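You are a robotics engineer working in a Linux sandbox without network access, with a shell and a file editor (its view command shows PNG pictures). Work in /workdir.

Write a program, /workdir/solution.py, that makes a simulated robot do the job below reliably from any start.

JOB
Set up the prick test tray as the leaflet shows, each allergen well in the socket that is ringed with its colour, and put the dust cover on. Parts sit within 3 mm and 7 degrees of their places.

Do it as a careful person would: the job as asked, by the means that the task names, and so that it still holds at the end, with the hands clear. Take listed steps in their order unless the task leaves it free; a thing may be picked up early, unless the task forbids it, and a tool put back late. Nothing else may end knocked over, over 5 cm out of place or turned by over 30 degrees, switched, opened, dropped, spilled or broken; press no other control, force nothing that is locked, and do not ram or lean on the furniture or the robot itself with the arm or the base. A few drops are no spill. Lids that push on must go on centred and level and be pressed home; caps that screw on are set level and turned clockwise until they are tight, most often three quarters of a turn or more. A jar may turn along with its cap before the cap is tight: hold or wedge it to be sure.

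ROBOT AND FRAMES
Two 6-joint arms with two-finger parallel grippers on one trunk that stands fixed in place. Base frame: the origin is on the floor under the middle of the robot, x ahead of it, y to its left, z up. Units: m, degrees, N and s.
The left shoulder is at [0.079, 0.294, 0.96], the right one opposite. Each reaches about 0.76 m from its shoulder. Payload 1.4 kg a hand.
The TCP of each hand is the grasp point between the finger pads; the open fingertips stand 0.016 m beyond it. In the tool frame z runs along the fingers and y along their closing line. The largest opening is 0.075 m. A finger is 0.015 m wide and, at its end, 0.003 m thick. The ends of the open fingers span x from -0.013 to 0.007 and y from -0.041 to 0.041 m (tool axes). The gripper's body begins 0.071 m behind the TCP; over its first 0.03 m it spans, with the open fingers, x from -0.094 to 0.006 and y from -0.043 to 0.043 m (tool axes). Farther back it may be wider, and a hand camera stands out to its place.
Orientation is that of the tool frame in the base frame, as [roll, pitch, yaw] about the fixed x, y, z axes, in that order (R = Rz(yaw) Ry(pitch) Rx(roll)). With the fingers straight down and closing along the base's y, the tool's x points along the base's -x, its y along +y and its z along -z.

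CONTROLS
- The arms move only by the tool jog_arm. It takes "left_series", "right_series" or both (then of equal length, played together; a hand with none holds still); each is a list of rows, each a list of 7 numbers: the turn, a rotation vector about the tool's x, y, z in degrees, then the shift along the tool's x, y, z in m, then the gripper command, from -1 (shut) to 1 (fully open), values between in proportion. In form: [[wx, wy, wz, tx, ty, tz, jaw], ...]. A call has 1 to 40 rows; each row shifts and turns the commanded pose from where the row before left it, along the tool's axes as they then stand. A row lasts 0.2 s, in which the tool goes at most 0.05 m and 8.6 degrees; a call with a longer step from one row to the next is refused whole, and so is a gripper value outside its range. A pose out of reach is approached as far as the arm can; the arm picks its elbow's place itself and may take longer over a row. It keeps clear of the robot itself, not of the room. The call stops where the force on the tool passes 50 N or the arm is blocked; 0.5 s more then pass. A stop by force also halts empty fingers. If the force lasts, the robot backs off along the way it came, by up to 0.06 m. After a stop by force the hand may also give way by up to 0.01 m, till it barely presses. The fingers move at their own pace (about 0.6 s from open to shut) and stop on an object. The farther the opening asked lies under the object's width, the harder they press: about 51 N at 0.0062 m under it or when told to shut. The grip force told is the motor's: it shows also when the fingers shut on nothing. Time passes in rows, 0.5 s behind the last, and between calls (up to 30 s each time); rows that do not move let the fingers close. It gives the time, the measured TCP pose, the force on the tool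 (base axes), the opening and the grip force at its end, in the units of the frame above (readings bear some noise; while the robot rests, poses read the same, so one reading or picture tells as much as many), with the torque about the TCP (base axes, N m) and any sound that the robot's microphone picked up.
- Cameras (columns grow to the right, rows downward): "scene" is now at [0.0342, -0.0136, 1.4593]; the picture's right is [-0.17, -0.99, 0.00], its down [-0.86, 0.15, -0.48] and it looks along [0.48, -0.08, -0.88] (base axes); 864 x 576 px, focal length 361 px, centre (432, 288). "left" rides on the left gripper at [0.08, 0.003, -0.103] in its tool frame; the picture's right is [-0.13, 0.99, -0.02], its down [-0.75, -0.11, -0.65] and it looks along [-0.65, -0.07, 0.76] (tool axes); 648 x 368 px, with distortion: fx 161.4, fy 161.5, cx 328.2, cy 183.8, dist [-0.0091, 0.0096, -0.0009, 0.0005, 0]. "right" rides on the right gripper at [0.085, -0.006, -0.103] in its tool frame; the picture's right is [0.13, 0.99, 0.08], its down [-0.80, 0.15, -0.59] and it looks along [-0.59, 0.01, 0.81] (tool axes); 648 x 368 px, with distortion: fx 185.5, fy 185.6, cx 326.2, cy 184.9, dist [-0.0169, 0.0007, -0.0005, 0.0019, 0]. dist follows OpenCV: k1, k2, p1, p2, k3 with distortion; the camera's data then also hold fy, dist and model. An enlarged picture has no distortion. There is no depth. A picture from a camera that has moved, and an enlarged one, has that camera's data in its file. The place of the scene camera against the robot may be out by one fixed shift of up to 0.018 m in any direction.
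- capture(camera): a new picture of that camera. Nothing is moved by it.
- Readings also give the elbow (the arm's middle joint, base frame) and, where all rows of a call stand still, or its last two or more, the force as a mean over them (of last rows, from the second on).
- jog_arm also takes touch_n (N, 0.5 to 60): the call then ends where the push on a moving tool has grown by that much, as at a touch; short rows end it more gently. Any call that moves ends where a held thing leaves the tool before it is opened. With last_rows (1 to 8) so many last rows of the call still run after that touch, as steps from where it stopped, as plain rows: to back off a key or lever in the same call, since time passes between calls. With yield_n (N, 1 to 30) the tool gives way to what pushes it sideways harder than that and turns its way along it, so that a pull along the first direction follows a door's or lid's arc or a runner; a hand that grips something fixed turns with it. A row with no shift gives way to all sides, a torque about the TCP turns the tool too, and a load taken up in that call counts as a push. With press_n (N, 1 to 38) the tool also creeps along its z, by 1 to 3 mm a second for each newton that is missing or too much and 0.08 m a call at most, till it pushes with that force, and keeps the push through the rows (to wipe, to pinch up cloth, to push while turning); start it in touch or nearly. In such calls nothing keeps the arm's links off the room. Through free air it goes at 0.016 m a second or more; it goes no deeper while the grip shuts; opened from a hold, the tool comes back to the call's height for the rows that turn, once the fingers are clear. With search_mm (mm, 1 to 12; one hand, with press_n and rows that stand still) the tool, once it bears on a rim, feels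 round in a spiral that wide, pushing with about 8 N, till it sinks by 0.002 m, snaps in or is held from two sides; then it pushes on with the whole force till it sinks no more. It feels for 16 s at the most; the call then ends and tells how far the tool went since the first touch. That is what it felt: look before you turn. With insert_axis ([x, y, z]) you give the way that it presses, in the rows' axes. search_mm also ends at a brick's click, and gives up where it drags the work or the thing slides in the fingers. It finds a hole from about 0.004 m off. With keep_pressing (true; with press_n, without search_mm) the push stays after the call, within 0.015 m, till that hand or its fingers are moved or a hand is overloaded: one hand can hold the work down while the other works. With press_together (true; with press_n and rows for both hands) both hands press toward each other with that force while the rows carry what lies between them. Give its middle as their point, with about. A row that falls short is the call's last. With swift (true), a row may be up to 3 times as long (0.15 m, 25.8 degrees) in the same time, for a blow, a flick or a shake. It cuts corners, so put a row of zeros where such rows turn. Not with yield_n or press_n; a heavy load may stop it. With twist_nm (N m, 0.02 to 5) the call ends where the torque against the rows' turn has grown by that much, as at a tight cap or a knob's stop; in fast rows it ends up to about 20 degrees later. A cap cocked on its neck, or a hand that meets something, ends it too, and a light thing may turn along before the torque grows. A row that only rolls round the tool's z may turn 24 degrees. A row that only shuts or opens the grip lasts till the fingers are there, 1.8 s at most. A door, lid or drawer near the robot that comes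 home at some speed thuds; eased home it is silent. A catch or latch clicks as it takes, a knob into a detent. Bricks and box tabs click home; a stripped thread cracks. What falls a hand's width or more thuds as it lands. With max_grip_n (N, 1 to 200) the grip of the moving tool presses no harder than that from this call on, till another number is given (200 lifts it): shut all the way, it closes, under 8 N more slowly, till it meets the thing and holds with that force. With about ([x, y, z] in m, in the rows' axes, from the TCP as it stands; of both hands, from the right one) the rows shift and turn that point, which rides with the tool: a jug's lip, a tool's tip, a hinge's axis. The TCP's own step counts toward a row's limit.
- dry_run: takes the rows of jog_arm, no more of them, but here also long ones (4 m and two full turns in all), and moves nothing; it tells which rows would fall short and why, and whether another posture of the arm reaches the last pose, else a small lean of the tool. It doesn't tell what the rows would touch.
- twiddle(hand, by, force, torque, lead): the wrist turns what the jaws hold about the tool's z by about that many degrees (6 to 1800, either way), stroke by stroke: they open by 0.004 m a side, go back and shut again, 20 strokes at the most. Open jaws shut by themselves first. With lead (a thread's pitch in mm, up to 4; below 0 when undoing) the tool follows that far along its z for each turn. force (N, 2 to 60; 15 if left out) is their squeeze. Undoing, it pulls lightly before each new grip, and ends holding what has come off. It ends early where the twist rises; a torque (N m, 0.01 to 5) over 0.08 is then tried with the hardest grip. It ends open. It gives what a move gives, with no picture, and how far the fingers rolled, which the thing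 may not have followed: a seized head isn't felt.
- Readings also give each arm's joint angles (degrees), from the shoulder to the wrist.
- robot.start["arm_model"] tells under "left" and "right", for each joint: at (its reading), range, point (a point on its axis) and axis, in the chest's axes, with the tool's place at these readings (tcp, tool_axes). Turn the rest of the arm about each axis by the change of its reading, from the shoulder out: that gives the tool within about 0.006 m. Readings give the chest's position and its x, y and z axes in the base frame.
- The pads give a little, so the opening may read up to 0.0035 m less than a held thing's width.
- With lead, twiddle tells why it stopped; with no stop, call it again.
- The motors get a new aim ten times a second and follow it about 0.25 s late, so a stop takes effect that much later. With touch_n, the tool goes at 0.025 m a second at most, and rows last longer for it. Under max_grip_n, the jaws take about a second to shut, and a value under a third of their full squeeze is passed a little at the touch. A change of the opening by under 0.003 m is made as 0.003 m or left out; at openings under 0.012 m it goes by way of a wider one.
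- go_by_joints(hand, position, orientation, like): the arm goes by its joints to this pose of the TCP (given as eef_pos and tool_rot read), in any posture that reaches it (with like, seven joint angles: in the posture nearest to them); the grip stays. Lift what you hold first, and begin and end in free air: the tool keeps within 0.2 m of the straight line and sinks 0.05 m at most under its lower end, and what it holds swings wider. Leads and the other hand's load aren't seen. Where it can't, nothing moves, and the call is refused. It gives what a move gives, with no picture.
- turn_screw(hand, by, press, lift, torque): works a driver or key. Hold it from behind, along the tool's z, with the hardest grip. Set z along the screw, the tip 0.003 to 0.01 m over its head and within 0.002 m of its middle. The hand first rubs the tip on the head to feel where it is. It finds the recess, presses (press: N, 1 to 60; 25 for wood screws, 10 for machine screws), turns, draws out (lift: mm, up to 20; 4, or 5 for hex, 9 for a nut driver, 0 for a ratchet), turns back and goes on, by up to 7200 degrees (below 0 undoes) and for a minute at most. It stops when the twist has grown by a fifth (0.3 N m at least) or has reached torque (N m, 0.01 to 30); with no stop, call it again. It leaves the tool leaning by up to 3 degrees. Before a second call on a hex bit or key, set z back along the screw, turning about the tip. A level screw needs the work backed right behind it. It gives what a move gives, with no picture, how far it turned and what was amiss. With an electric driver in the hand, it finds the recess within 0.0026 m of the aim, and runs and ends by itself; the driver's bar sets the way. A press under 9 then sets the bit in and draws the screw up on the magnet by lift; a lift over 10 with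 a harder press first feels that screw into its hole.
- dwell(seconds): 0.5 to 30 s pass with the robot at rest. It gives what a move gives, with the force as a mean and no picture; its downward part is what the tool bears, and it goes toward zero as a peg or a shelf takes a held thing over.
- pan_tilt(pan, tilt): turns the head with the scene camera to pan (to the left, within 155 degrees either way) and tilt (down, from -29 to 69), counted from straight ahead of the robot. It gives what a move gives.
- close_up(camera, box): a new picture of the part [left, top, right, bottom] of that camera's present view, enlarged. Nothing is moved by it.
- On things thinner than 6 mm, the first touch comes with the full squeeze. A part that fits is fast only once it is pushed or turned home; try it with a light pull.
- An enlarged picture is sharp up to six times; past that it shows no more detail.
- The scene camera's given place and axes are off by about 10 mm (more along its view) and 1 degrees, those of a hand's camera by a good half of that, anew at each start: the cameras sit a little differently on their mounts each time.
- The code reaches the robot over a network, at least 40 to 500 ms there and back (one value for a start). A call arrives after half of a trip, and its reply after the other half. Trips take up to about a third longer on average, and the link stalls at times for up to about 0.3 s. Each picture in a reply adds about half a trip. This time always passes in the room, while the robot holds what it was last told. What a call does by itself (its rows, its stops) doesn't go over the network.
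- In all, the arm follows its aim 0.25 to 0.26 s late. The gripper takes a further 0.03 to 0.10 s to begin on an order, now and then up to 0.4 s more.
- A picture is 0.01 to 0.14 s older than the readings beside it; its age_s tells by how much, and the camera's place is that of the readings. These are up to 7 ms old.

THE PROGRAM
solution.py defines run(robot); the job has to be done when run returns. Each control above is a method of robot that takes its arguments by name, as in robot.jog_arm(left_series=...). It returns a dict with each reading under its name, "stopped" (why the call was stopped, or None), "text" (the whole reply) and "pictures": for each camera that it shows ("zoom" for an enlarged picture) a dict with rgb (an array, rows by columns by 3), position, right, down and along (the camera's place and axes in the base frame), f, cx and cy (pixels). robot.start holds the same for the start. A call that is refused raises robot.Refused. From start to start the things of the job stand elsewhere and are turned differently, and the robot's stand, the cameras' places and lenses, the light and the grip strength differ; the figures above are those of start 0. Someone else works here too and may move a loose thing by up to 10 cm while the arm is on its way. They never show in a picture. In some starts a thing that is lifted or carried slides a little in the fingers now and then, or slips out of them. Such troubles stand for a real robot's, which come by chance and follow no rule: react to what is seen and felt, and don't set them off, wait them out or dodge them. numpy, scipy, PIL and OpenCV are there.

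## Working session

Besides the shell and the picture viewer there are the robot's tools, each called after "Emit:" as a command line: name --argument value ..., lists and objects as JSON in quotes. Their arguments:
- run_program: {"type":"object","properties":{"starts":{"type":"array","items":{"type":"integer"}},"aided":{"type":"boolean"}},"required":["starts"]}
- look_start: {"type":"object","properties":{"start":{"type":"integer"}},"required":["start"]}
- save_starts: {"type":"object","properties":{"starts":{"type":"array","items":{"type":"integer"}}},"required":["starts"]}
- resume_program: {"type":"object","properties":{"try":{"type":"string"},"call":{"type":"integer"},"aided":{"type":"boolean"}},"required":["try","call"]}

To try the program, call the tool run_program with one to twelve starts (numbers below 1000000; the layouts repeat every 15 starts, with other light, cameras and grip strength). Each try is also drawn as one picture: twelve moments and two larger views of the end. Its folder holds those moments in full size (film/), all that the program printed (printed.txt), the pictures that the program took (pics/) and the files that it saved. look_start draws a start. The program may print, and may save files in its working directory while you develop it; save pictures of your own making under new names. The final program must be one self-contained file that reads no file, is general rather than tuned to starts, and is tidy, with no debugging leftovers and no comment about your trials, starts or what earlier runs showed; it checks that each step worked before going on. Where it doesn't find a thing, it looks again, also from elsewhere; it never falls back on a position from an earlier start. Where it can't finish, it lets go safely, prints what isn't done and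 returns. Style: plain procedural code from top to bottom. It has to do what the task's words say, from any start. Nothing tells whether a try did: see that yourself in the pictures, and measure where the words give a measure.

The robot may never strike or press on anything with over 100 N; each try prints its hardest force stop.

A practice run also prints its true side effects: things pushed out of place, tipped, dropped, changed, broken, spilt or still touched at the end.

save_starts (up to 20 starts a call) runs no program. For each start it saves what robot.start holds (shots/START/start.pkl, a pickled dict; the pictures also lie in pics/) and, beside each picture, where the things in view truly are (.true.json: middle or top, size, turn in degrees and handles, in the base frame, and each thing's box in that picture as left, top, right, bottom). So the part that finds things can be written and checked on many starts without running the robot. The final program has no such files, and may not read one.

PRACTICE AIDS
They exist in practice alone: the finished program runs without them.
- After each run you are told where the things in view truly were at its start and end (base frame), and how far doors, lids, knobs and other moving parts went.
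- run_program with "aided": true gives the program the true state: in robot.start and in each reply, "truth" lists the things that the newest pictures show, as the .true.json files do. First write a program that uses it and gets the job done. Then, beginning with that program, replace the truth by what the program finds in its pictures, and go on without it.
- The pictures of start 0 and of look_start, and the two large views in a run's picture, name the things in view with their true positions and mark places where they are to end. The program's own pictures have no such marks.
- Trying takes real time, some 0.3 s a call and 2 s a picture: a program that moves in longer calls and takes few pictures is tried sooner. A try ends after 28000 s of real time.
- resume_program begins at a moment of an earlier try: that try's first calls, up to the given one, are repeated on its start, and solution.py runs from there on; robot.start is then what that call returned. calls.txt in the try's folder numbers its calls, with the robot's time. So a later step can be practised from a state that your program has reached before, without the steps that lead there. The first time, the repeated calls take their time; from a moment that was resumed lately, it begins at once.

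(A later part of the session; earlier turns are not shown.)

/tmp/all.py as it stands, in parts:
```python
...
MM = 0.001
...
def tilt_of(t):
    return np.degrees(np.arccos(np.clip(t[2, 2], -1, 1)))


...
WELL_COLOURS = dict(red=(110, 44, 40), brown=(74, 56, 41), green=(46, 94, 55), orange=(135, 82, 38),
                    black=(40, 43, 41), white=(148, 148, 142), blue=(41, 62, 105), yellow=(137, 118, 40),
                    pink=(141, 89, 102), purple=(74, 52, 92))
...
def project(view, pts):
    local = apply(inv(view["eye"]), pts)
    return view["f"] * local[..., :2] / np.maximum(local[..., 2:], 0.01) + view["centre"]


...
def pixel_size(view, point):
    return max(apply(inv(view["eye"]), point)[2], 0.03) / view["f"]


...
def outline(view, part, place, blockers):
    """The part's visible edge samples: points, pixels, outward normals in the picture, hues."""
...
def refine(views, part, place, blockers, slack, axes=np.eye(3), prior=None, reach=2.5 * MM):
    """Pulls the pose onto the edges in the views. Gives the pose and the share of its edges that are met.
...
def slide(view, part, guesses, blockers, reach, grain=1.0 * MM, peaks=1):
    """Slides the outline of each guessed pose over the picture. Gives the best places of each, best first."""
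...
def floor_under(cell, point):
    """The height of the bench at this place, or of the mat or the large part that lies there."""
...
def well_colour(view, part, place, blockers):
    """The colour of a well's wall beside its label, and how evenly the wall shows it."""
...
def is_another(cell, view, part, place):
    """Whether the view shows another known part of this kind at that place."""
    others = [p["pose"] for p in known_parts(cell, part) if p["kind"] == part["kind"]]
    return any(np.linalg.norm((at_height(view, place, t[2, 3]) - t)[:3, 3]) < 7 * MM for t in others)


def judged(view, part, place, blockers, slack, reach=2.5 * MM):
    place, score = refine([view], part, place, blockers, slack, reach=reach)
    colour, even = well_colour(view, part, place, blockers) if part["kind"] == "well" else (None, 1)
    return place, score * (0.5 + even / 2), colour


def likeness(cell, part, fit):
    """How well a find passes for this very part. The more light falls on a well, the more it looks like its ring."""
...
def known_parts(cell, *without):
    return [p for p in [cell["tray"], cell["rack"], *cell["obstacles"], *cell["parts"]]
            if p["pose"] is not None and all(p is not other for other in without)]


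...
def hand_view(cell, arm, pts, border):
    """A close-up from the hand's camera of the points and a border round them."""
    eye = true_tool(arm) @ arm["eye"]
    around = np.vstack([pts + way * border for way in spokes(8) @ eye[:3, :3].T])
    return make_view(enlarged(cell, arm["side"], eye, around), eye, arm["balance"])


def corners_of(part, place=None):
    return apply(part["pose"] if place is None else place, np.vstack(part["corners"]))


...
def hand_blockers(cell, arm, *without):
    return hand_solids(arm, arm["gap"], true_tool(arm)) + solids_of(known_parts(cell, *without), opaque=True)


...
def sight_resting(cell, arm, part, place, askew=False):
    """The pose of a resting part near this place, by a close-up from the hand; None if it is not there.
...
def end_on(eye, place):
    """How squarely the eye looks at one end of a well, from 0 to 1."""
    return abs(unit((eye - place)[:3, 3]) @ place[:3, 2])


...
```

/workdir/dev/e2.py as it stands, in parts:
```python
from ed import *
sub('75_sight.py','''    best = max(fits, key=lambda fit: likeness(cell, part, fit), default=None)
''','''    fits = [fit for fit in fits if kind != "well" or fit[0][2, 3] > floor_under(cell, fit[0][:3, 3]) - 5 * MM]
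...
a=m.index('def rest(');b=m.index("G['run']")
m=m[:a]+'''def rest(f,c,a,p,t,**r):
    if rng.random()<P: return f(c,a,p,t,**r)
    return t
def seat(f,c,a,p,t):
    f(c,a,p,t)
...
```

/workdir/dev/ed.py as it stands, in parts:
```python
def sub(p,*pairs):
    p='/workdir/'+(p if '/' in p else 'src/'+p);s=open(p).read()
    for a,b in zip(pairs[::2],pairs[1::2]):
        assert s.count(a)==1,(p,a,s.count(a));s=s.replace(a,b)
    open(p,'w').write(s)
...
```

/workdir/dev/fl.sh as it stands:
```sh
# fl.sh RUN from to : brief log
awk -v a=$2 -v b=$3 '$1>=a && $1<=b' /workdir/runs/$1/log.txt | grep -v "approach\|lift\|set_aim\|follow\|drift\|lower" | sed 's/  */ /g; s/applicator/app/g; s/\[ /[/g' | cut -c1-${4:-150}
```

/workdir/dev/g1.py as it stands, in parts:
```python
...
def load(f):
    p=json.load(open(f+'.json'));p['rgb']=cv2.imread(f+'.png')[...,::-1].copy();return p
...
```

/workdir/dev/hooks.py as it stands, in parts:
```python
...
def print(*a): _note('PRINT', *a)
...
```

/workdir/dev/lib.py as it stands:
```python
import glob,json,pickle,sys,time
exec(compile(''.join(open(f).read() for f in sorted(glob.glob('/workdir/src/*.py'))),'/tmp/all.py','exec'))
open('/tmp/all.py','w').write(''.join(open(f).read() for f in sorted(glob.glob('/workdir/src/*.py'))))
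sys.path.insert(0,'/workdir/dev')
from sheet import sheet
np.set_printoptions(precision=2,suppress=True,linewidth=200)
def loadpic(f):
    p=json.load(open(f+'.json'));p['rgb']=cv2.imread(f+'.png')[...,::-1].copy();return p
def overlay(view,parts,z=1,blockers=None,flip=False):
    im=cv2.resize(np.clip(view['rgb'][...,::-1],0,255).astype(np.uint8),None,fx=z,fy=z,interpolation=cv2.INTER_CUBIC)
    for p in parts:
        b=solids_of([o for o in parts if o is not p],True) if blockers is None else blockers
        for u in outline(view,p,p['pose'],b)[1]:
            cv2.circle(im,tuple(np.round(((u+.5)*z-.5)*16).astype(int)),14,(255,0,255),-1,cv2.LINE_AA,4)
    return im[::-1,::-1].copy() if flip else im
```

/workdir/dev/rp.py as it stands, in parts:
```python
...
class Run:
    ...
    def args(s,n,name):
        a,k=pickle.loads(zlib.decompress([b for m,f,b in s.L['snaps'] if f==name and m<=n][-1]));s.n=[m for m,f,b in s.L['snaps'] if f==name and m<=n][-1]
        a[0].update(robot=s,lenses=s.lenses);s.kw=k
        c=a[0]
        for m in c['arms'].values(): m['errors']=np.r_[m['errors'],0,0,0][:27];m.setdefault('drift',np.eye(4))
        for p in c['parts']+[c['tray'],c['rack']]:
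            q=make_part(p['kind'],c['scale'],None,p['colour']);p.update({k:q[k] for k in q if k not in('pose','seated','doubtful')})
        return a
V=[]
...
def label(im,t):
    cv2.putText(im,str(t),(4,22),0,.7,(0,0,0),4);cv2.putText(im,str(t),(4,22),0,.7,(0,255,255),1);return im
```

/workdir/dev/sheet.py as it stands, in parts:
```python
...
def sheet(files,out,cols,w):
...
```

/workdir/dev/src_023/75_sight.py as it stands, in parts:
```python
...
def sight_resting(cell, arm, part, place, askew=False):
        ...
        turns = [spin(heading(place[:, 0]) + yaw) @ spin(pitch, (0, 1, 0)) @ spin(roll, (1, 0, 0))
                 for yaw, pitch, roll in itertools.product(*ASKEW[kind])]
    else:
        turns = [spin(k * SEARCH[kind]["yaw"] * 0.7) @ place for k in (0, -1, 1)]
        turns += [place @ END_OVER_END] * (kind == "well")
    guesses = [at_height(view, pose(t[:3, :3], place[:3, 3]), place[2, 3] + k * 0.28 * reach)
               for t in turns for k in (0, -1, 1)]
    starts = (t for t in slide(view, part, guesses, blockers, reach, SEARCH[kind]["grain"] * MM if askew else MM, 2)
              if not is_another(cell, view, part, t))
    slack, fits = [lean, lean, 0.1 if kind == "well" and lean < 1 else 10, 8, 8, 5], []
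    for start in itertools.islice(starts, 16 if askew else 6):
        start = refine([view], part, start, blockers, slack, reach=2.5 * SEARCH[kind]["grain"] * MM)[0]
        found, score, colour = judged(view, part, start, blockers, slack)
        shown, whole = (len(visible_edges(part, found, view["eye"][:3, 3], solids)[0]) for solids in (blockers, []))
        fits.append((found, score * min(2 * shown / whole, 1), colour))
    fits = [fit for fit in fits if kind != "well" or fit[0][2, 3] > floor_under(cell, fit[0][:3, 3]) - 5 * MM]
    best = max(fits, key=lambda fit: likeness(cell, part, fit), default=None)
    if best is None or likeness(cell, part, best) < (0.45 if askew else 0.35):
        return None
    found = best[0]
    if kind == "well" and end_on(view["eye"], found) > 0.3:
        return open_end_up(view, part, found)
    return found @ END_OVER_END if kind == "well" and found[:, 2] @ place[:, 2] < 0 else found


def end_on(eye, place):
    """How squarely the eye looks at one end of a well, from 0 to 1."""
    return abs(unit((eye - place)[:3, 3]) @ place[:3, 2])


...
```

```bash
cd /workdir/dev; cat > w2.py <<'E'
from rp import *
S=[];oj=lib.judged
def j(view,part,place,blockers,slack,reach=2.5*MM):
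    r=oj(view,part,place,blockers,slack,reach);S.append((r,view,well_colour(view,part,r[0],blockers)[1]));return r
lib.judged=j
ims=[]
for w in sys.argv[1:]:
    if '_' in w: R=Run(w);nm=w[9:];continue
    n=int(w);a=R.args(n-1,'sight_resting');V.clear();S.clear();t=time.time();r=sight_resting(*a,**R.kw);cell,arm,part=a[:3]
    tr=[x for x in R.calls[R.n-1][2].get('truth') or [] if 'well' in x['name'] and part['colour'] in x['name']]
    print(nm,n,part['colour'],'->',None if r is None else (r[:3,3]*1000).round(),[(x.get('centre'),x.get('tilt')) for x in tr],np.round(cell['tray']['colour'][part['colour']]),WELL_COLOURS[part['colour']])
    for (T,s,c),v,e in sorted(S,key=lambda x:-x[0][1])[:3]:
        print('   ',(T[:3,3]*1000).round(),'t%d'%tilt_of(T),'s%.2f even%.2f like%.2f'%(s,e,likeness(cell,part,(T,s,c))),np.round(c),'endon%.2f'%end_on(v['eye'],T),'over floor %.0f'%(1000*(T[2,3]-floor_under(cell,T[:3,3]))))
    (T,s,c),v,e=max(S,key=lambda x:x[0][1]);T=T if r is None else r
    im=overlay(V[0],[dict(part,pose=T)],1);c=project(v,T[:3,3]);h=int(.06/pixel_size(v,T[:3,3]))
    im=cv2.resize(cv2.getRectSubPix(im,(2*h,2*h),tuple(map(float,c))),(280,280));ims.append(label(im,'%s:%d %s %s'%(nm,n,part['colour'],'-' if r is None else '+')))
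sheet(ims,'/tmp/a.png',4,280)
E
python3 w2.py 023_start13 282 143 271 298 023_start14 268 214 023_start2 96 119 023_start8 288 023_start10 72 023_start12 78
```

```text
13 282 black -> None [] [67. 67. 66.] (40, 43, 41)
    [408. -90. 760.] t168 s0.52 even1.00 like-0.60 [178. 150.  41.] endon0.96 over floor 2
    [411. -84. 754.] t159 s0.49 even0.70 like-0.50 [174. 149.  49.] endon0.98 over floor -5
    [417. -77. 751.] t140 s0.47 even0.67 like-0.57 [160. 139.  41.] endon0.99 over floor -7
13 143 brown -> [ 422. -115.  799.] [] [109.  76.  56.] (74, 56, 41)
    [391. -91. 803.] t25 s0.55 even0.71 like0.15 [178. 153.  47.] endon0.99 over floor 44
    [ 422. -115.  800.] t146 s0.54 even0.83 like0.45 [165. 102.  64.] endon0.99 over floor 41
    [ 423. -112.  800.] t146 s0.53 even0.83 like0.42 [152.  90.  54.] endon0.99 over floor 41
13 271 black -> None [] [67. 67. 66.] (40, 43, 41)
    [446. -89. 781.] t14 s0.50 even0.77 like0.20 [38. 66. 44.] endon0.98 over floor 22
    [443. -87. 781.] t161 s0.49 even0.81 like0.08 [42. 79. 45.] endon0.97 over floor 22
    [444. -86. 781.] t15 s0.49 even0.71 like0.09 [40. 75. 43.] endon0.96 over floor 22
13 298 black -> [ 442. -151.  769.] [] [67. 67. 66.] (40, 43, 41)
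    [ 442. -151.  769.] t135 s0.59 even0.92 like0.67 [62. 61. 60.] endon0.99 over floor 11
    [ 438. -148.  774.] t45 s0.52 even0.95 like0.62 [67. 67. 67.] endon0.98 over floor 15
    [ 421. -159.  748.] t142 s0.51 even1.00 like0.41 [107. 100. 119.] endon1.00 over floor -11
14 268 white -> None [] [217. 213. 202.] (148, 148, 142)
    [488.  76. 785.] t1 s0.69 even0.71 like0.14 [86. 56. 38.] endon0.73 over floor 5
    [485.  76. 788.] t2 s0.63 even0.68 like0.11 [85. 56. 39.] endon0.71 over floor 8
    [485.  77. 783.] t13 s0.63 even0.96 like0.20 [65. 47. 36.] endon0.57 over floor 3
14 214 white -> [444.  80. 827.] [] [217. 213. 202.] (148, 148, 142)
    [448.  85. 800.] t40 s0.55 even0.88 like0.02 [ 84. 103. 172.] endon0.99 over floor 19
    [442.  89. 812.] t44 s0.43 even0.61 like0.40 [160. 166. 178.] endon1.00 over floor 31
    [439.  64. 802.] t158 s0.39 even0.86 like0.44 [198. 198. 197.] endon0.82 over floor 22
2 96 brown -> None [] [108.  78.  56.] (74, 56, 41)
    [501.  65. 780.] t19 s0.45 even0.70 like0.25 [92. 40. 38.] endon0.57 over floor 3
    [486.  56. 808.] t136 s0.41 even0.56 like0.44 [70. 47. 37.] endon0.92 over floor 31
    [486.  56. 808.] t136 s0.41 even0.60 like0.43 [66. 45. 36.] endon0.92 over floor 31
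2 119 brown -> [494.  24. 792.] [] [108.  78.  56.] (74, 56, 41)
    [506.  40. 789.] t44 s0.48 even0.78 like0.50 [83. 57. 38.] endon0.03 over floor 11
    [494.  24. 792.] t139 s0.46 even0.81 like0.51 [86. 60. 43.] endon0.98 over floor 15
    [502.  31. 785.] t124 s0.45 even1.00 like0.50 [87. 59. 43.] endon0.97 over floor 8
8 288 pink -> [470. 187. 805.] [] [216. 138. 156.] (141, 89, 102)
    [470. 187. 805.] t31 s0.50 even0.85 like0.53 [209. 148. 160.] endon0.99 over floor 44
    [486. 199. 824.] t150 s0.44 even0.67 like0.29 [175. 151. 150.] endon0.99 over floor 63
    [489. 245. 793.] t4 s0.42 even0.68 like0.17 [91. 86. 82.] endon0.85 over floor 32
10 72 red -> [428.  59. 799.] [] [177.  52.  60.] (110, 44, 40)
    [427.  30. 801.] t151 s0.56 even0.93 like0.14 [114.  89.  80.] endon1.00 over floor 27
    [427.  33. 806.] t32 s0.54 even0.85 like0.10 [112.  90.  82.] endon0.99 over floor 32
    [428.  59. 799.] t33 s0.52 even0.78 like0.52 [145.  58.  63.] endon1.00 over floor 25
12 78 red -> [526. 118. 772.] [] [177.  59.  75.] (110, 44, 40)
    [525. 136. 787.] t155 s0.55 even1.00 like0.54 [123.  36.  42.] endon0.98 over floor 12
    [521. 131. 790.] t39 s0.55 even0.63 like0.41 [121.  67.  69.] endon0.98 over floor 15
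    [526. 118. 772.] t47 s0.55 even0.83 like0.61 [125.  46.  52.] endon0.94 over floor -3
```

View /tmp/a.png

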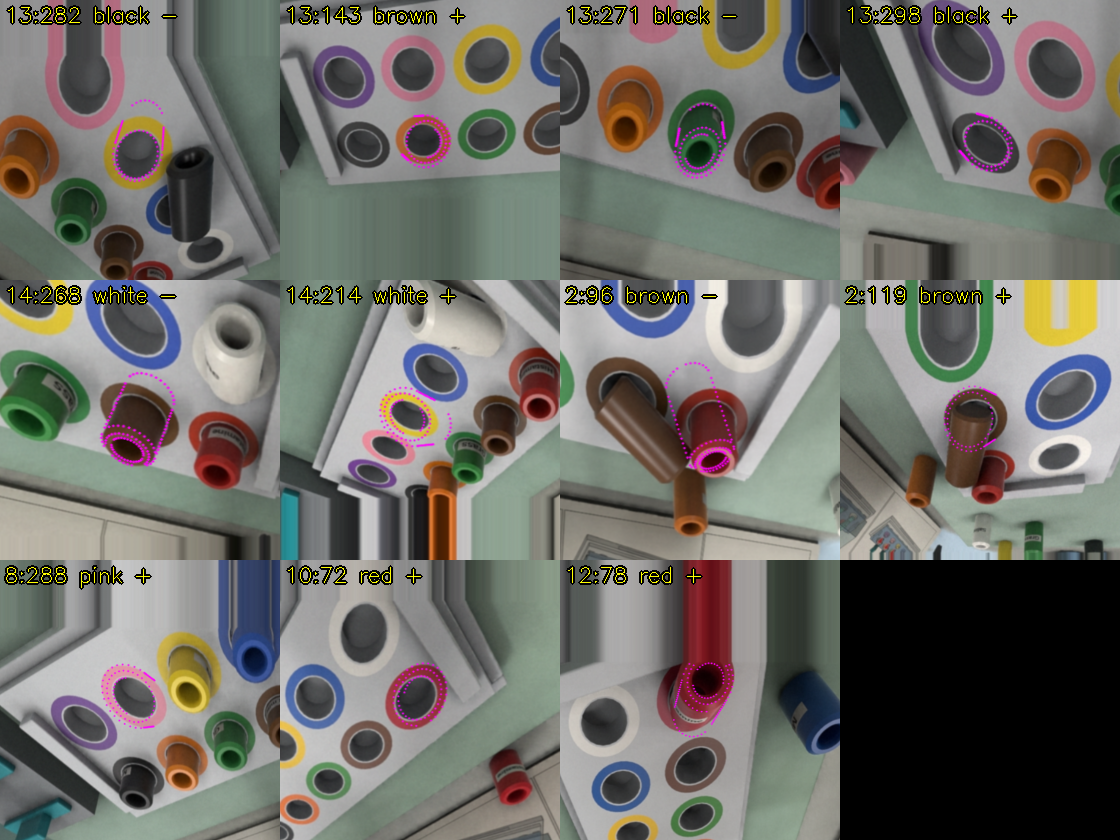

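```bash
cd /workdir/dev
python3 - <<'E'
from ed import *
sub('75_sight.py','''              if not is_another(cell, view, part, t))
''','''              if not is_another(cell, view, part, t) and (not askew or may_be(cell, view, part, t, blockers)))
''',
'''    fits = [fit for fit in fits if kind != "well" or fit[0][2, 3] > floor_under(cell, fit[0][:3, 3]) - 5 * MM]
''','''    fits = [fit for fit in fits if kind != "well" or fit[0][2, 3] > floor_under(cell, fit[0][:3, 3]) - 5 * MM]
    fits = [fit for fit in fits if not askew or may_be(cell, view, part, fit[0], blockers)]
''',
'''def end_on(eye, place):''','''def may_be(cell, view, part, place, blockers):
    """Rules out poses of a well at which the view shows another colour, or no more than an empty socket would."""
    if part["kind"] != "well":
        return True
    colour = well_colour(view, part, place, blockers)[0]
    return end_on(view["eye"], place) < 0.9 and likeness(cell, part, (place, 0.2, colour)) > 0


def end_on(eye, place):''')
E
time python3 w2.py 023_start13 282 143 271 298 023_start14 268 214 023_start2 96 119 023_start8 288 023_start10 72 023_start12 78
```

```text
13 282 black -> [401. -58. 769.] [] [67. 67. 66.] (40, 43, 41)
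    [401. -58. 769.] t89 s0.80 even0.93 like0.84 [36. 36. 36.] endon0.59 over floor 10
    [403. -84. 758.] t102 s0.48 even0.82 like0.40 [125. 127. 122.] endon0.03 over floor -0
    [419. -75. 749.] t60 s0.43 even0.95 like0.51 [61. 62. 62.] endon0.87 over floor -10
13 143 brown -> None [] [109.  76.  56.] (74, 56, 41)
    [ 417. -114.  797.] t12 s0.24 even0.24 like0.10 [154. 104. 108.] endon0.94 over floor 38
    [ 417. -114.  797.] t12 s0.24 even0.24 like0.09 [157. 104. 110.] endon0.94 over floor 38
    [ 417. -113.  797.] t12 s0.24 even0.24 like0.07 [155. 105. 113.] endon0.94 over floor 38
13 271 black -> None [] [67. 67. 66.] (40, 43, 41)
    [464. -89. 822.] t60 s0.44 even0.87 like0.34 [117. 130. 120.] endon0.13 over floor 63
    [442. -87. 800.] t127 s0.42 even0.83 like0.30 [138. 140. 140.] endon0.91 over floor 41
    [444. -51. 775.] t15 s0.38 even0.57 like-0.05 [68. 47. 34.] endon0.90 over floor 17
13 298 black -> None [] [67. 67. 66.] (40, 43, 41)
    [ 422. -132.  782.] t171 s0.41 even0.70 like0.25 [158. 146. 146.] endon0.81 over floor 23
    [ 421. -132.  783.] t8 s0.39 even0.61 like0.25 [148. 139. 139.] endon0.81 over floor 24
    [ 421. -132.  783.] t8 s0.38 even0.63 like0.21 [147. 123. 135.] endon0.81 over floor 24
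14 268 white -> None [] [217. 213. 202.] (148, 148, 142)
    [450. 107. 769.] t117 s0.54 even1.00 like0.62 [206. 201. 189.] endon0.84 over floor -11
    [442.  99. 751.] t4 s0.00 even0.00 like0.04 [128. 128. 128.] endon0.90 over floor -29
    [442.  99. 751.] t4 s0.00 even0.00 like0.04 [128. 128. 128.] endon0.89 over floor -29
14 214 white -> [439. 103. 789.] [] [217. 213. 202.] (148, 148, 142)
    [439. 103. 789.] t55 s0.75 even1.00 like0.83 [175. 172. 166.] endon0.61 over floor 9
    [439. 102. 788.] t55 s0.75 even1.00 like0.83 [175. 172. 166.] endon0.61 over floor 8
    [443.  91. 794.] t119 s0.44 even0.79 like0.53 [166. 164. 155.] endon0.11 over floor 14
2 96 brown -> None [] [108.  78.  56.] (74, 56, 41)
    [486.  56. 808.] t136 s0.41 even0.56 like0.44 [70. 47. 37.] endon0.92 over floor 31
    [502.  66. 786.] t16 s0.39 even0.72 like0.19 [92. 40. 38.] endon0.82 over floor 9
    [501.  65. 782.] t24 s0.35 even0.75 like0.17 [93. 42. 40.] endon0.58 over floor 5
2 119 brown -> [509.  44. 785.] [] [108.  78.  56.] (74, 56, 41)
    [509.  44. 785.] t61 s0.65 even0.89 like0.70 [85. 59. 41.] endon0.32 over floor 8
    [508.  43. 785.] t118 s0.57 even0.87 like0.60 [82. 54. 39.] endon0.32 over floor 8
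    [506.  40. 789.] t44 s0.48 even0.78 like0.50 [83. 57. 38.] endon0.03 over floor 11
8 288 pink -> None [] [216. 138. 156.] (141, 89, 102)
    [489. 245. 793.] t4 s0.42 even0.68 like0.17 [91. 86. 82.] endon0.85 over floor 32
    [489. 245. 793.] t4 s0.42 even0.71 like0.14 [87. 83. 79.] endon0.85 over floor 32
    [488. 249. 794.] t6 s0.40 even0.70 like0.12 [87. 83. 82.] endon0.85 over floor 32
10 72 red -> None [] [177.  52.  60.] (110, 44, 40)
    [432.  55. 774.] t43 s0.29 even0.58 like-0.55 [54. 54. 55.] endon0.36 over floor -0
    [428.  58. 808.] t48 s0.28 even0.57 like0.25 [159.  65.  71.] endon0.95 over floor 34
    [426.  56. 811.] t51 s0.28 even0.54 like0.24 [160.  67.  73.] endon0.93 over floor 37
12 78 red -> None [] [177.  59.  75.] (110, 44, 40)
    [526. 125. 758.] t7 s0.46 even1.00 like0.39 [115.  29.  36.] endon0.90 over floor -17
    [520. 128. 790.] t54 s0.39 even0.41 like0.28 [128.  67.  71.] endon0.88 over floor 15
    [520. 120. 774.] t49 s0.38 even0.53 like0.38 [121.  53.  58.] endon0.87 over floor -0
real	0m44.820s
user	0m44.860s
sys	0m0.112s
```

View /tmp/a.png

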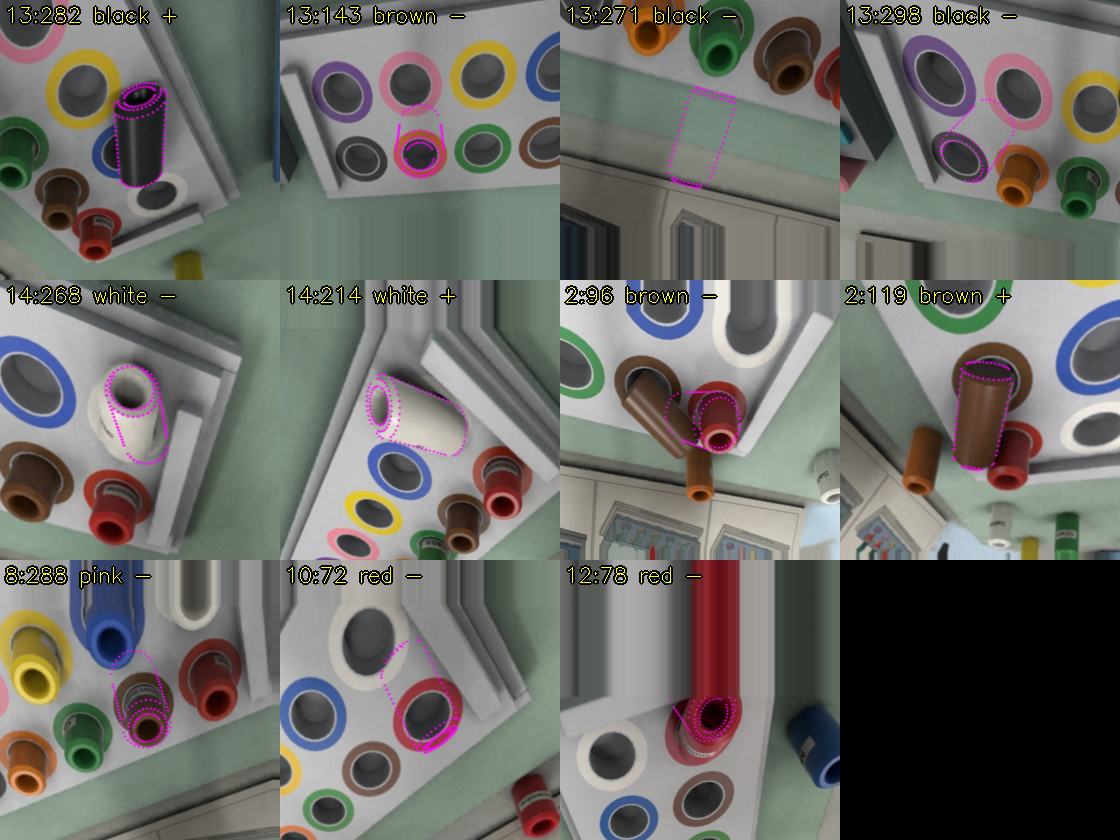

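```bash
cd /workdir/dev; cat > /tmp/q.py <<'E'
from rp import *
for d,n,T0 in (('023_start14',268,214),('023_start2',96,119)):
    R=Run(d);a=R.args(T0-1,'sight_resting');T=sight_resting(*a,**R.kw)
    a=R.args(n-1,'sight_resting');V.clear();r=sight_resting(*a,**R.kw);cell,arm,part,place=a[:4];v=V[0]
    print(d,'place',(place[:3,3]*1000).round(),tilt_of(place),'floor',floor_under(cell,place[:3,3]),arm['side'],'true',(T[:3,3]*1000).round(), end_on(v['eye'],T))
    bl=hand_blockers(cell,arm,part)
    for s in slide(v,part,[T],bl,0.03,0.9*MM,3):
        f=judged(v,part,refine([v],part,s,bl,[6,6,10,8,8,5])[0],bl,[6,6,10,8,8,5]);print('  ',(s[:3,3]*1000).round(),is_another(cell,v,part,s),may_be(cell,v,part,s,bl),(f[0][:3,3]*1000).round(),f[1],len(outline(v,part,s,bl)[0]),len(outline(v,part,s,[])[0]))
E
PYTHONPATH=. python3 /tmp/q.py; sh fl.sh 023_start2 90 125 150
```

```text
 91 PRINT brown well: it slipped out of the fingers
 96 INSPECT well=0.53 None left [501.7 34.5 796. ] t0 TRUE [512. 44. 785.] t70
 104 candidates well 69 9.02
 116 candidates well 68 10.61
 119 INSPECT well=0.54 [-1.4 -17. 4.6 -20.8 87.8 -28.3] right [494.1 23.8 791.6] t139 TRUE [512. 44. 785.] t70
 119 == brown right 122/0>45/47 w19 c2.3 stopover t104 5.83 t=241
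 123 resting well=0.57 [8. -2.1 12.3 -115.1 108.8 77.4]
 123 PRINT brown well: it does not lie as it was seenTraceback (most recent call last):
  File "/tmp/q.py", line 1, in <module>
    from rp import *
  File "/workdir/dev/rp.py", line 2, in <module>
    import lib,zlib,os
  File "/workdir/dev/lib.py", line 2, in <module>
    exec(compile(''.join(open(f).read() for f in sorted(glob.glob('/workdir/src/*.py'))),'/tmp/all.py','exec'))
    ~~~~^^^^^^^^^^^^^^^^^^^^^^^^^^^^^^^^^^^^^^^^^^^^^^^^^^^^^^^^^^^^^^^^^^^^^^^^^^^^^^^^^^^^^^^^^^^^^^^^^^^^^^^
  File "/tmp/all.py", line 8, in <module>
    import cv2
ModuleNotFoundError: No module named 'cv2'
```

```bash
cd /workdir/dev; cp /tmp/q.py q.py; python3 q.py
```

```text
023_start14 place [450. 102. 790.] 89.99189444730307 floor 0.7801419827031149 left true [439. 103. 789.] 0.9157423281471061
   [440. 101. 788.] False False [439. 102. 789.] 0.6856878067803074 124 124
   [425. 121. 785.] False True [423. 119. 789.] 0.31493790628815543 113 122
   [433. 121. 796.] False False [429. 120. 808.] 0.36441646297574515 124 124
023_start2 place [502.  34. 796.] 0.5590231908171166 floor 0.777081938388186 left true [509.  44. 785.] 0.025762736096657093
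   [509.  44. 787.] False True [508.  43. 788.] 0.649732208840321 73 74
   [509.  37. 778.] False True [505.  37. 785.] 0.31594072595075484 63 79
   [505.  59. 789.] False True [508.  60. 787.] 0.19169230524068678 67 74
```

```bash
cd /workdir/dev; cat > w3.py <<'E'
"""all askew well inspections in aided runs: was the well in view, and was it found right?"""
from rp import *
import re
tot={}
for d in sys.argv[1:]:
    R=Run(d)
    for n,f,b in R.L['snaps']:
        if f!='sight_resting': continue
        a=R.args(n,'sight_resting')
        if not R.kw.get('askew') or a[2]['kind']!='well': continue
        cell,arm,part,place=a[:4];V.clear();t=time.time();r=sight_resting(*a,**R.kw);dt=time.time()-t
        tr=[x for x in R.calls[R.n-1][2].get('truth') or [] if 'well' in x['name']]
        known=[p['pose'][:3,3] for p in known_parts(cell,part) if p['kind']=='well']
        tr=[x for x in tr if all(np.linalg.norm((x['centre']-k)[:2])>0.012 for k in known)]
        x=min(tr,key=lambda x:np.linalg.norm(x['centre']-place[:3,3]),default=None)
        dist=None if x is None else np.linalg.norm((x['centre']-place[:3,3])[:2])*1000
        if r is None: v='miss' if dist is not None and dist<35 else 'none'
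        else: v='good' if x and np.linalg.norm(x['centre']-r[:3,3])<0.012 and abs(x.get('tilt',0)-tilt_of(r))<15 else 'BAD'
        tot[v]=tot.get(v,0)+1
        if v in('miss','BAD'): print(d[9:],n+1,part['colour'],v,'dist',dist and round(dist),'true',x and ((np.array(x['centre'])*1000).round(),x.get('tilt')),'got',None if r is None else ((r[:3,3]*1000).round(),round(tilt_of(r))),'z0',round(place[2,3]*1000),'%.0fs'%dt,flush=True)
print(tot)
E
(python3 w3.py 023_start2 023_start3 023_start7 023_start8 023_start10 > /tmp/o1 & python3 w3.py 023_start12 023_start13 023_start14 > /tmp/o2; wait); cat /tmp/o1 /tmp/o2
```

```text
2 96 brown miss dist 14 true (array([512.,  44., 785.]), 70) got None z0 796 4s
2 128 brown BAD dist 27 true (array([512.,  44., 785.]), 70) got (array([496.,  23., 809.]), 90) z0 792 4s
3 134 orange miss dist 27 true (array([531., 231., 747.]), 91) got None z0 758 4s
10 103 red miss dist 5 true (array([535.,  78., 761.]), 0) got None z0 763 4s
{'miss': 3, 'good': 19, 'BAD': 1, 'none': 12}
12 78 red miss dist 5 true (array([523., 127., 787.]), 42) got None z0 793 4s
13 307 black BAD dist 102 true (array([394., -61., 772.]), 90) got (array([ 442., -157.,  758.]), 178) z0 769 4s
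13 316 black BAD dist 102 true (array([394., -61., 772.]), 90) got (array([ 445., -171.,  786.]), 78) z0 786 4s
13 329 black BAD dist 117 true (array([394., -61., 772.]), 90) got (array([ 446., -165.,  790.]), 55) z0 796 4s
13 375 black BAD dist 5 true (array([394., -61., 772.]), 90) got (array([399., -84., 759.]), 89) z0 768 4s
13 389 black BAD dist 421 true (array([394., -61., 772.]), 90) got (array([ 354., -480.,  755.]), 123) z0 739 4s
13 392 black BAD dist 421 true (array([394., -61., 772.]), 90) got (array([ 358., -497.,  767.]), 103) z0 755 4s
13 395 black BAD dist 438 true (array([394., -61., 772.]), 90) got (array([ 380., -512.,  793.]), 151) z0 767 4s
13 404 black BAD dist 452 true (array([394., -61., 772.]), 90) got (array([ 440., -550.,  783.]), 99) z0 791 4s
13 407 black BAD dist 492 true (array([394., -61., 772.]), 90) got (array([ 422., -531.,  791.]), 154) z0 783 4s
13 410 black BAD dist 471 true (array([394., -61., 772.]), 90) got (array([ 436., -524.,  779.]), 106) z0 791 4s
13 419 black BAD dist 465 true (array([394., -61., 772.]), 90) got (array([ 458., -487.,  779.]), 84) z0 779 4s
13 422 black BAD dist 430 true (array([394., -61., 772.]), 90) got (array([ 428., -481.,  816.]), 37) z0 779 4s
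13 425 black BAD dist 421 true (array([394., -61., 772.]), 90) got (array([ 416., -469.,  825.]), 73) z0 816 4s
13 438 black BAD dist 408 true (array([394., -61., 772.]), 90) got (array([ 403., -451.,  840.]), 25) z0 825 4s
13 441 black BAD dist 390 true (array([394., -61., 772.]), 90) got (array([ 401., -407.,  879.]), 49) z0 840 4s
13 444 black BAD dist 344 true (array([394., -61., 772.]), 90) got (array([ 396., -433.,  817.]), 61) z0 860 4s
13 453 black BAD dist 372 true (array([394., -61., 772.]), 90) got (array([ 424., -476.,  791.]), 159) z0 817 4s
13 462 black BAD dist 416 true (array([394., -61., 772.]), 90) got (array([ 430., -532.,  765.]), 119) z0 791 4s
13 465 black BAD dist 433 true (array([394., -61., 772.]), 90) got (array([ 410., -483.,  783.]), 156) z0 769 4s
13 468 black BAD dist 422 true (array([394., -61., 772.]), 90) got (array([ 440., -487.,  782.]), 96) z0 783 4s
13 477 black BAD dist 428 true (array([394., -61., 772.]), 90) got (array([ 420., -534.,  770.]), 138) z0 782 4s
13 480 black BAD dist 473 true (array([394., -61., 772.]), 90) got (array([ 399., -517.,  744.]), 118) z0 770 4s
13 483 black BAD dist 456 true (array([394., -61., 772.]), 90) got (array([ 372., -510.,  793.]), 142) z0 744 4s
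13 492 black BAD dist 450 true (array([394., -61., 772.]), 90) got (array([ 372., -495.,  785.]), 115) z0 793 4s
13 495 black BAD dist 436 true (array([394., -61., 772.]), 90) got (array([ 372., -493.,  840.]), 84) z0 797 4s
13 498 black BAD dist 432 true (array([394., -61., 772.]), 90) got (array([ 352., -462.,  855.]), 134) z0 840 4s
13 515 black miss dist 5 true (array([394., -61., 772.]), 90) got None z0 768 4s
13 529 black BAD dist 422 true (array([394., -61., 772.]), 90) got (array([ 360., -435.,  768.]), 90) z0 739 4s
13 548 black miss dist 35 true (array([394., -61., 772.]), 90) got None z0 768 4s
13 585 black BAD dist 5 true (array([394., -61., 772.]), 90) got (array([392., -37., 779.]), 105) z0 768 4s
13 601 black miss dist 21 true (array([394., -61., 772.]), 90) got None z0 768 4s
13 604 black BAD dist 188 true (array([394., -61., 772.]), 90) got (array([ 320., -215.,  759.]), 109) z0 772 4s
13 627 black BAD dist 447 true (array([394., -61., 772.]), 90) got (array([604., 341., 742.]), 146) z0 739 4s
13 638 black miss dist 28 true (array([394., -61., 772.]), 90) got None z0 768 4s
13 653 black miss dist 28 true (array([394., -61., 772.]), 90) got None z0 768 4s
13 674 black BAD dist 420 true (array([394., -61., 772.]), 90) got (array([ 364., -439.,  765.]), 89) z0 739 4s
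13 680 black BAD dist 461 true (array([394., -61., 772.]), 90) got (array([ 394., -533.,  771.]), 128) z0 739 4s
13 683 black BAD dist 472 true (array([394., -61., 772.]), 90) got (array([ 428., -557.,  799.]), 109) z0 771 4s
13 686 black BAD dist 498 true (array([394., -61., 772.]), 90) got (array([ 434., -577.,  782.]), 135) z0 799 4s
13 695 black BAD dist 518 true (array([394., -61., 772.]), 90) got (array([ 443., -546.,  780.]), 88) z0 782 4s
13 698 black BAD dist 487 true (array([394., -61., 772.]), 90) got (array([ 430., -517.,  802.]), 156) z0 780 4s
13 701 black BAD dist 457 true (array([394., -61., 772.]), 90) got (array([ 420., -520.,  814.]), 105) z0 802 4s
13 710 black BAD dist 460 true (array([394., -61., 772.]), 90) got (array([ 428., -559.,  769.]), 121) z0 814 4s
13 713 black BAD dist 499 true (array([394., -61., 772.]), 90) got (array([ 438., -527.,  748.]), 88) z0 769 4s
13 716 black BAD dist 468 true (array([394., -61., 772.]), 90) got (array([ 409., -485.,  734.]), 59) z0 748 4s
13 725 black BAD dist 425 true (array([394., -61., 772.]), 90) got (array([ 443., -484.,  761.]), 79) z0 739 4s
13 728 black BAD dist 426 true (array([394., -61., 772.]), 90) got (array([ 475., -493.,  765.]), 85) z0 761 4s
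13 737 black BAD dist 439 true (array([394., -61., 772.]), 90) got (array([ 452., -476.,  762.]), 109) z0 765 3s
13 740 black BAD dist 419 true (array([394., -61., 772.]), 90) got (array([ 426., -471.,  787.]), 156) z0 762 3s
13 743 black BAD dist 411 true (array([394., -61., 772.]), 90) got (array([ 443., -488.,  777.]), 102) z0 787 3s
13 752 black BAD dist 430 true (array([394., -61., 772.]), 90) got (array([ 408., -508.,  810.]), 156) z0 777 3s
13 755 black BAD dist 447 true (array([394., -61., 772.]), 90) got (array([ 393., -472.,  832.]), 91) z0 810 3s
13 758 black BAD dist 411 true (array([394., -61., 772.]), 90) got (array([ 377., -436.,  814.]), 116) z0 832 4s
13 767 black BAD dist 376 true (array([394., -61., 772.]), 90) got (array([ 354., -444.,  777.]), 93) z0 814 4s
13 784 black BAD dist 335 true (array([394., -61., 772.]), 90) got (array([ 189., -337.,  749.]), 89) z0 739 3s
13 800 black miss dist 21 true (array([394., -61., 772.]), 90) got None z0 768 3s
13 803 black miss dist 34 true (array([394., -61., 772.]), 90) got None z0 768 3s
13 812 black BAD dist 75 true (array([394., -61., 772.]), 90) got (array([428.,  21., 756.]), 88) z0 747 3s
14 223 white BAD dist 22 true (array([443., 102., 786.]), 56) got (array([438.,  53., 813.]), 169) z0 827 4s
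14 232 white BAD dist 44 true (array([443., 102., 786.]), 56) got (array([436.,  51., 811.]), 173) z0 844 4s
14 241 white BAD dist 48 true (array([443., 102., 786.]), 56) got (array([439.,  48., 807.]), 102) z0 832 4s
14 252 white BAD dist 43 true (array([443., 102., 786.]), 56) got (array([459.,  35., 886.]), 77) z0 837 4s
14 257 white BAD dist 80 true (array([443., 102., 786.]), 56) got (array([452.,  32., 782.]), 112) z0 806 3s
14 268 white miss dist 7 true (array([443., 102., 786.]), 56) got None z0 790 3s
14 271 white BAD dist 30 true (array([443., 102., 786.]), 56) got (array([426.,  57., 812.]), 173) z0 799 4s
14 288 white BAD dist 207 true (array([443., 102., 786.]), 56) got (array([ 500., -107.,  791.]), 31) z0 794 4s
14 326 white BAD dist 78 true (array([443., 102., 786.]), 56) got (array([444., 152., 811.]), 95) z0 768 3s
14 329 white BAD dist 50 true (array([443., 102., 786.]), 56) got (array([423., 110., 787.]), 38) z0 811 3s
14 338 white miss dist 11 true (array([443., 102., 786.]), 56) got None z0 827 4s
14 349 white miss dist 7 true (array([443., 102., 786.]), 56) got None z0 790 3s
14 352 white BAD dist 30 true (array([443., 102., 786.]), 56) got (array([442.,  99., 799.]), 54) z0 799 4s
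14 372 white BAD dist 30 true (array([443., 102., 786.]), 56) got (array([423., 101., 812.]), 68) z0 799 4s
14 375 white miss dist 7 true (array([443., 102., 786.]), 56) got None z0 790 3s
14 392 white BAD dist 207 true (array([443., 102., 786.]), 56) got (array([ 462., -108.,  800.]), 134) z0 794 3s
14 409 white BAD dist 38 true (array([443., 102., 786.]), 56) got (array([428., 107., 791.]), 44) z0 790 4s
14 509 white BAD dist 30 true (array([443., 102., 786.]), 56) got (array([424., 107., 843.]), 6) z0 799 3s
14 520 white miss dist 9 true (array([443., 102., 786.]), 56) got None z0 790 3s
{'miss': 13, 'good': 13, 'none': 32, 'BAD': 65}
```

```bash
cd /workdir/dev; cat > w4.py <<'E'
"""cache askew well inspections of aided runs: (name,n,cell,arm,part,place,view,truth)"""
from rp import *
out=[]
for d in sys.argv[2:]:
    R=Run(d);seen=[]
    for n,f,b in R.L['snaps']:
        if f!='sight_resting': continue
        a=R.args(n,'sight_resting')
        if not R.kw.get('askew') or a[2]['kind']!='well': continue
        cell,arm,part,place=a[:4]
        if place[2,3]-floor_under(cell,place[:3,3])>0.03 and n>0 and len(seen)>1 and seen[-1][0]==part['colour'] and seen[-2][0]==part['colour']: continue
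        seen.append((part['colour'],place))
        v=hand_view(cell,arm,corners_of(part,place),0.045)
        tr=[x for x in R.calls[R.n-1][2].get('truth') or [] if 'well' in x['name']]
        known=[p['pose'][:3,3] for p in known_parts(cell,part) if p['kind']=='well']
        tr=[x for x in tr if all(np.linalg.norm((x['centre']-k)[:2])>0.012 for k in known)]
        x=min(tr,key=lambda x:np.linalg.norm(x['centre']-place[:3,3]),default=None)
        out.append((d,n,x))
pickle.dump(out,open(sys.argv[1],'wb'));print(len(out))
E
python3 w4.py ../cal/askew.pkl $(cd ../runs; ls -d 019_start* 022_start* 023_start*)
cat > w5.py <<'E'
from rp import *
from multiprocessing import Pool
A=pickle.load(open('../cal/askew.pkl','rb'));RR={}
S=[];oj=lib.judged
def j(view,part,place,blockers,slack,reach=2.5*MM):
    r=oj(view,part,place,blockers,slack,reach);S.append((r,well_colour(view,part,r[0],blockers)[1]));return r
lib.judged=j
def one(q):
    d,n,x=q
    if d not in RR: RR.clear();RR[d]=Run(d)
    R=RR[d];a=R.args(n,'sight_resting');cell,arm,part,place=a[:4];V.clear();S.clear();r=sight_resting(*a,**R.kw)
    dist=999 if x is None else np.linalg.norm((x['centre']-place[:3,3])[:2])*1000
    ok=lambda T: x is not None and np.linalg.norm(x['centre']-T[:3,3])<0.013 and min(abs(x.get('tilt',0)-tilt_of(T)),abs(180-x.get('tilt',0)-tilt_of(T)))<17
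    v=('miss' if dist<35 else 'none') if r is None else 'good' if ok(r) else 'BAD'
    F=[dict(ok=ok(T),s=s,even=e,c=c,like=likeness(cell,part,(T,s,c)),end=end_on(V[0]['eye'],T),over=1000*(T[2,3]-floor_under(cell,T[:3,3])),tilt=tilt_of(T),T=T,chosen=r is not None and np.allclose(T[:3,3],r[:3,3])) for (T,s,c),e in S]
    return dict(d=d,n=n+1,col=part['colour'],v=v,dist=dist,F=F)
if __name__=='__main__':
    O=Pool(2).map(one,A,8);pickle.dump(O,open('/tmp/w5.pkl','wb'))
    import collections;print(collections.Counter(o['v'] for o in O))
E
time python3 w5.py
cat > w6.py <<'E'
import pickle,numpy as np,sys
O=pickle.load(open('/tmp/w5.pkl','rb'))
def s(f): return 's%.2f e%.2f l%.2f %s end%.2f over%d t%d'%(f['s'],f['even'],f['like'],f['c'].round().astype(int),f['end'],f['over'],f['tilt'])
for v in sys.argv[1:]:
    L=[]
    for o in O:
        if o['v']==v:
            c=[f for f in o['F'] if f['chosen']];k=[f for f in o['F'] if f['ok']]
            L.append((c[0]['like'] if c else 0,'%s:%d %s %s %s'%(o['d'][1:3]+o['d'][9:].rjust(3,'_'),o['n'],o['col'],s(c[0]) if c else '','| OK '+s(max(k,key=lambda f:f['s'])) if k and v!='good' else '' if v=='good' else 'd%d'%o['dist'])))
    L.sort(reverse=v!='good');print(v,len(L));print('\n'.join(l for _,l in L[:16]))
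E
python3 w6.py good BAD miss
```

```text
116
Counter({'good': 44, 'none': 34, 'BAD': 22, 'miss': 16})
good 44
19__6:182 green s0.43 e0.93 l0.46 [40 81 43] end0.72 over21 t62 
23_13:93 red s0.62 e0.78 l0.53 [135  40  25] end0.57 over9 t91 
23_13:77 red s0.57 e0.67 l0.53 [142  48  32] end0.66 over7 t89 
19__1:126 brown s0.59 e0.69 l0.54 [84 54 29] end0.54 over5 t88 
22__8:115 brown s0.57 e0.83 l0.55 [80 54 34] end0.63 over6 t88 
23_10:289 yellow s0.68 e0.81 l0.58 [188 150  26] end0.09 over6 t88 
19__1:79 brown s0.66 e0.70 l0.59 [65 41 23] end0.61 over9 t90 
23__3:145 orange s0.68 e0.63 l0.63 [174  85  27] end0.59 over10 t90 
23__2:260 black s0.64 e0.96 l0.63 [61 70 64] end0.90 over25 t6 
19_10:116 orange s0.70 e0.81 l0.65 [174  84  31] end0.74 over9 t90 
19__6:78 red s0.60 e0.73 l0.66 [140  45  43] end0.58 over7 t90 
19__6:157 green s0.62 e0.69 l0.66 [37 77 44] end0.54 over11 t89 
23_13:179 brown s0.72 e0.83 l0.67 [67 45 28] end0.53 over13 t90 
19__6:196 green s0.67 e0.93 l0.68 [39 86 42] end0.50 over15 t108 
23_10:353 yellow s0.71 e0.78 l0.68 [178 144  30] end0.60 over9 t90 
23_10:336 yellow s0.72 e0.72 l0.68 [182 150  31] end0.62 over9 t89 
BAD 22
23_13:392 black s0.69 e0.87 l0.72 [64 61 66] end0.13 over37 t77 d420
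23_13:483 black s0.62 e1.00 l0.68 [77 75 75] end0.07 over64 t141 d456
23_14:257 white s0.62 e0.87 l0.66 [160 161 163] end0.09 over1 t67 d79
23_13:716 black s0.66 e0.95 l0.64 [82 77 86] end0.07 over4 t121 d467
23_14:288 white s0.63 e0.95 l0.62 [107 110 111] end0.11 over6 t31 d207
23_13:307 black s0.54 e1.00 l0.60 [45 45 45] end0.88 over0 t178 d101
19__0:190 white s0.50 e1.00 l0.60 [202 199 192] end0.84 over-1 t27 d5
23_13:725 black s0.57 e0.97 l0.59 [50 48 52] end0.28 over31 t79 d424
23_13:529 black s0.54 e0.71 l0.58 [68 68 63] end0.06 over38 t90 d422
23_13:316 black s0.54 e1.00 l0.56 [84 86 87] end0.09 over27 t101 d102
23_13:389 black s0.56 e0.76 l0.53 [70 68 59] end0.08 over25 t123 d421
23_13:674 black s0.52 e1.00 l0.52 [94 94 95] end0.03 over36 t90 d420
23__2:128 brown s0.44 e0.90 l0.50 [86 60 47] end0.70 over31 t90 d26
23_13:680 black s0.55 e0.91 l0.50 [108 103 111] end0.07 over42 t52 d461
23_13:812 black s0.45 e1.00 l0.50 [53 58 53] end0.73 over18 t88 d74
23_13:585 black s0.42 e0.98 l0.49 [59 58 59] end0.40 over20 t75 d5
miss 16
23__3:134 orange  d27
23__2:96 brown  | OK s0.28 e0.41 l0.28 [69 44 35] end0.61 over4 t57
23_14:520 white  | OK s0.79 e0.98 l0.86 [165 161 151] end0.92 over9 t55
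23_14:375 white  d7
23_14:349 white  d6
23_14:268 white  d6
23_13:803 black  d34
23_13:800 black  d20
23_13:653 black  d28
23_13:638 black  d28
23_13:601 black  d20
23_13:548 black  d34
23_13:515 black  d4
23_12:78 red  | OK s0.39 e0.41 l0.28 [128  67  71] end0.88 over15 t54
23_10:103 red  | OK s0.42 e0.34 l0.17 [97 64 61] end0.95 over25 t10
19__1:109 brown  | OK s0.75 e1.00 l0.79 [70 55 43] end0.92 over13 t105
real	3m44.366s
user	7m8.215s
sys	0m0.355s
```

```bash
cd /workdir/dev; python3 w2.py 023_start13 515 585 375 392 483 307 812 023_start14 257 288 019_start0 190 023_start10 103 023_start3 134 | grep -v '^  '
```

```text
13 515 black -> None [] [67. 67. 66.] (40, 43, 41)
13 585 black -> [392. -37. 779.] [] [67. 67. 66.] (40, 43, 41)
13 375 black -> [399. -84. 759.] [] [67. 67. 66.] (40, 43, 41)
13 392 black -> [ 358. -497.  767.] [] [67. 67. 66.] (40, 43, 41)
13 483 black -> [ 372. -510.  793.] [] [67. 67. 66.] (40, 43, 41)
13 307 black -> [ 442. -157.  758.] [] [67. 67. 66.] (40, 43, 41)
13 812 black -> [428.  21. 756.] [] [67. 67. 66.] (40, 43, 41)
14 257 white -> [452.  32. 782.] [] [217. 213. 202.] (148, 148, 142)
14 288 white -> [ 500. -107.  791.] [] [217. 213. 202.] (148, 148, 142)
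0 190 white -> [490.  33. 769.] [] [216. 212. 204.] (148, 148, 142)
10 103 red -> None [] [177.  52.  60.] (110, 44, 40)
3 134 orange -> None [] [211. 116.  50.] (135, 82, 38)
```

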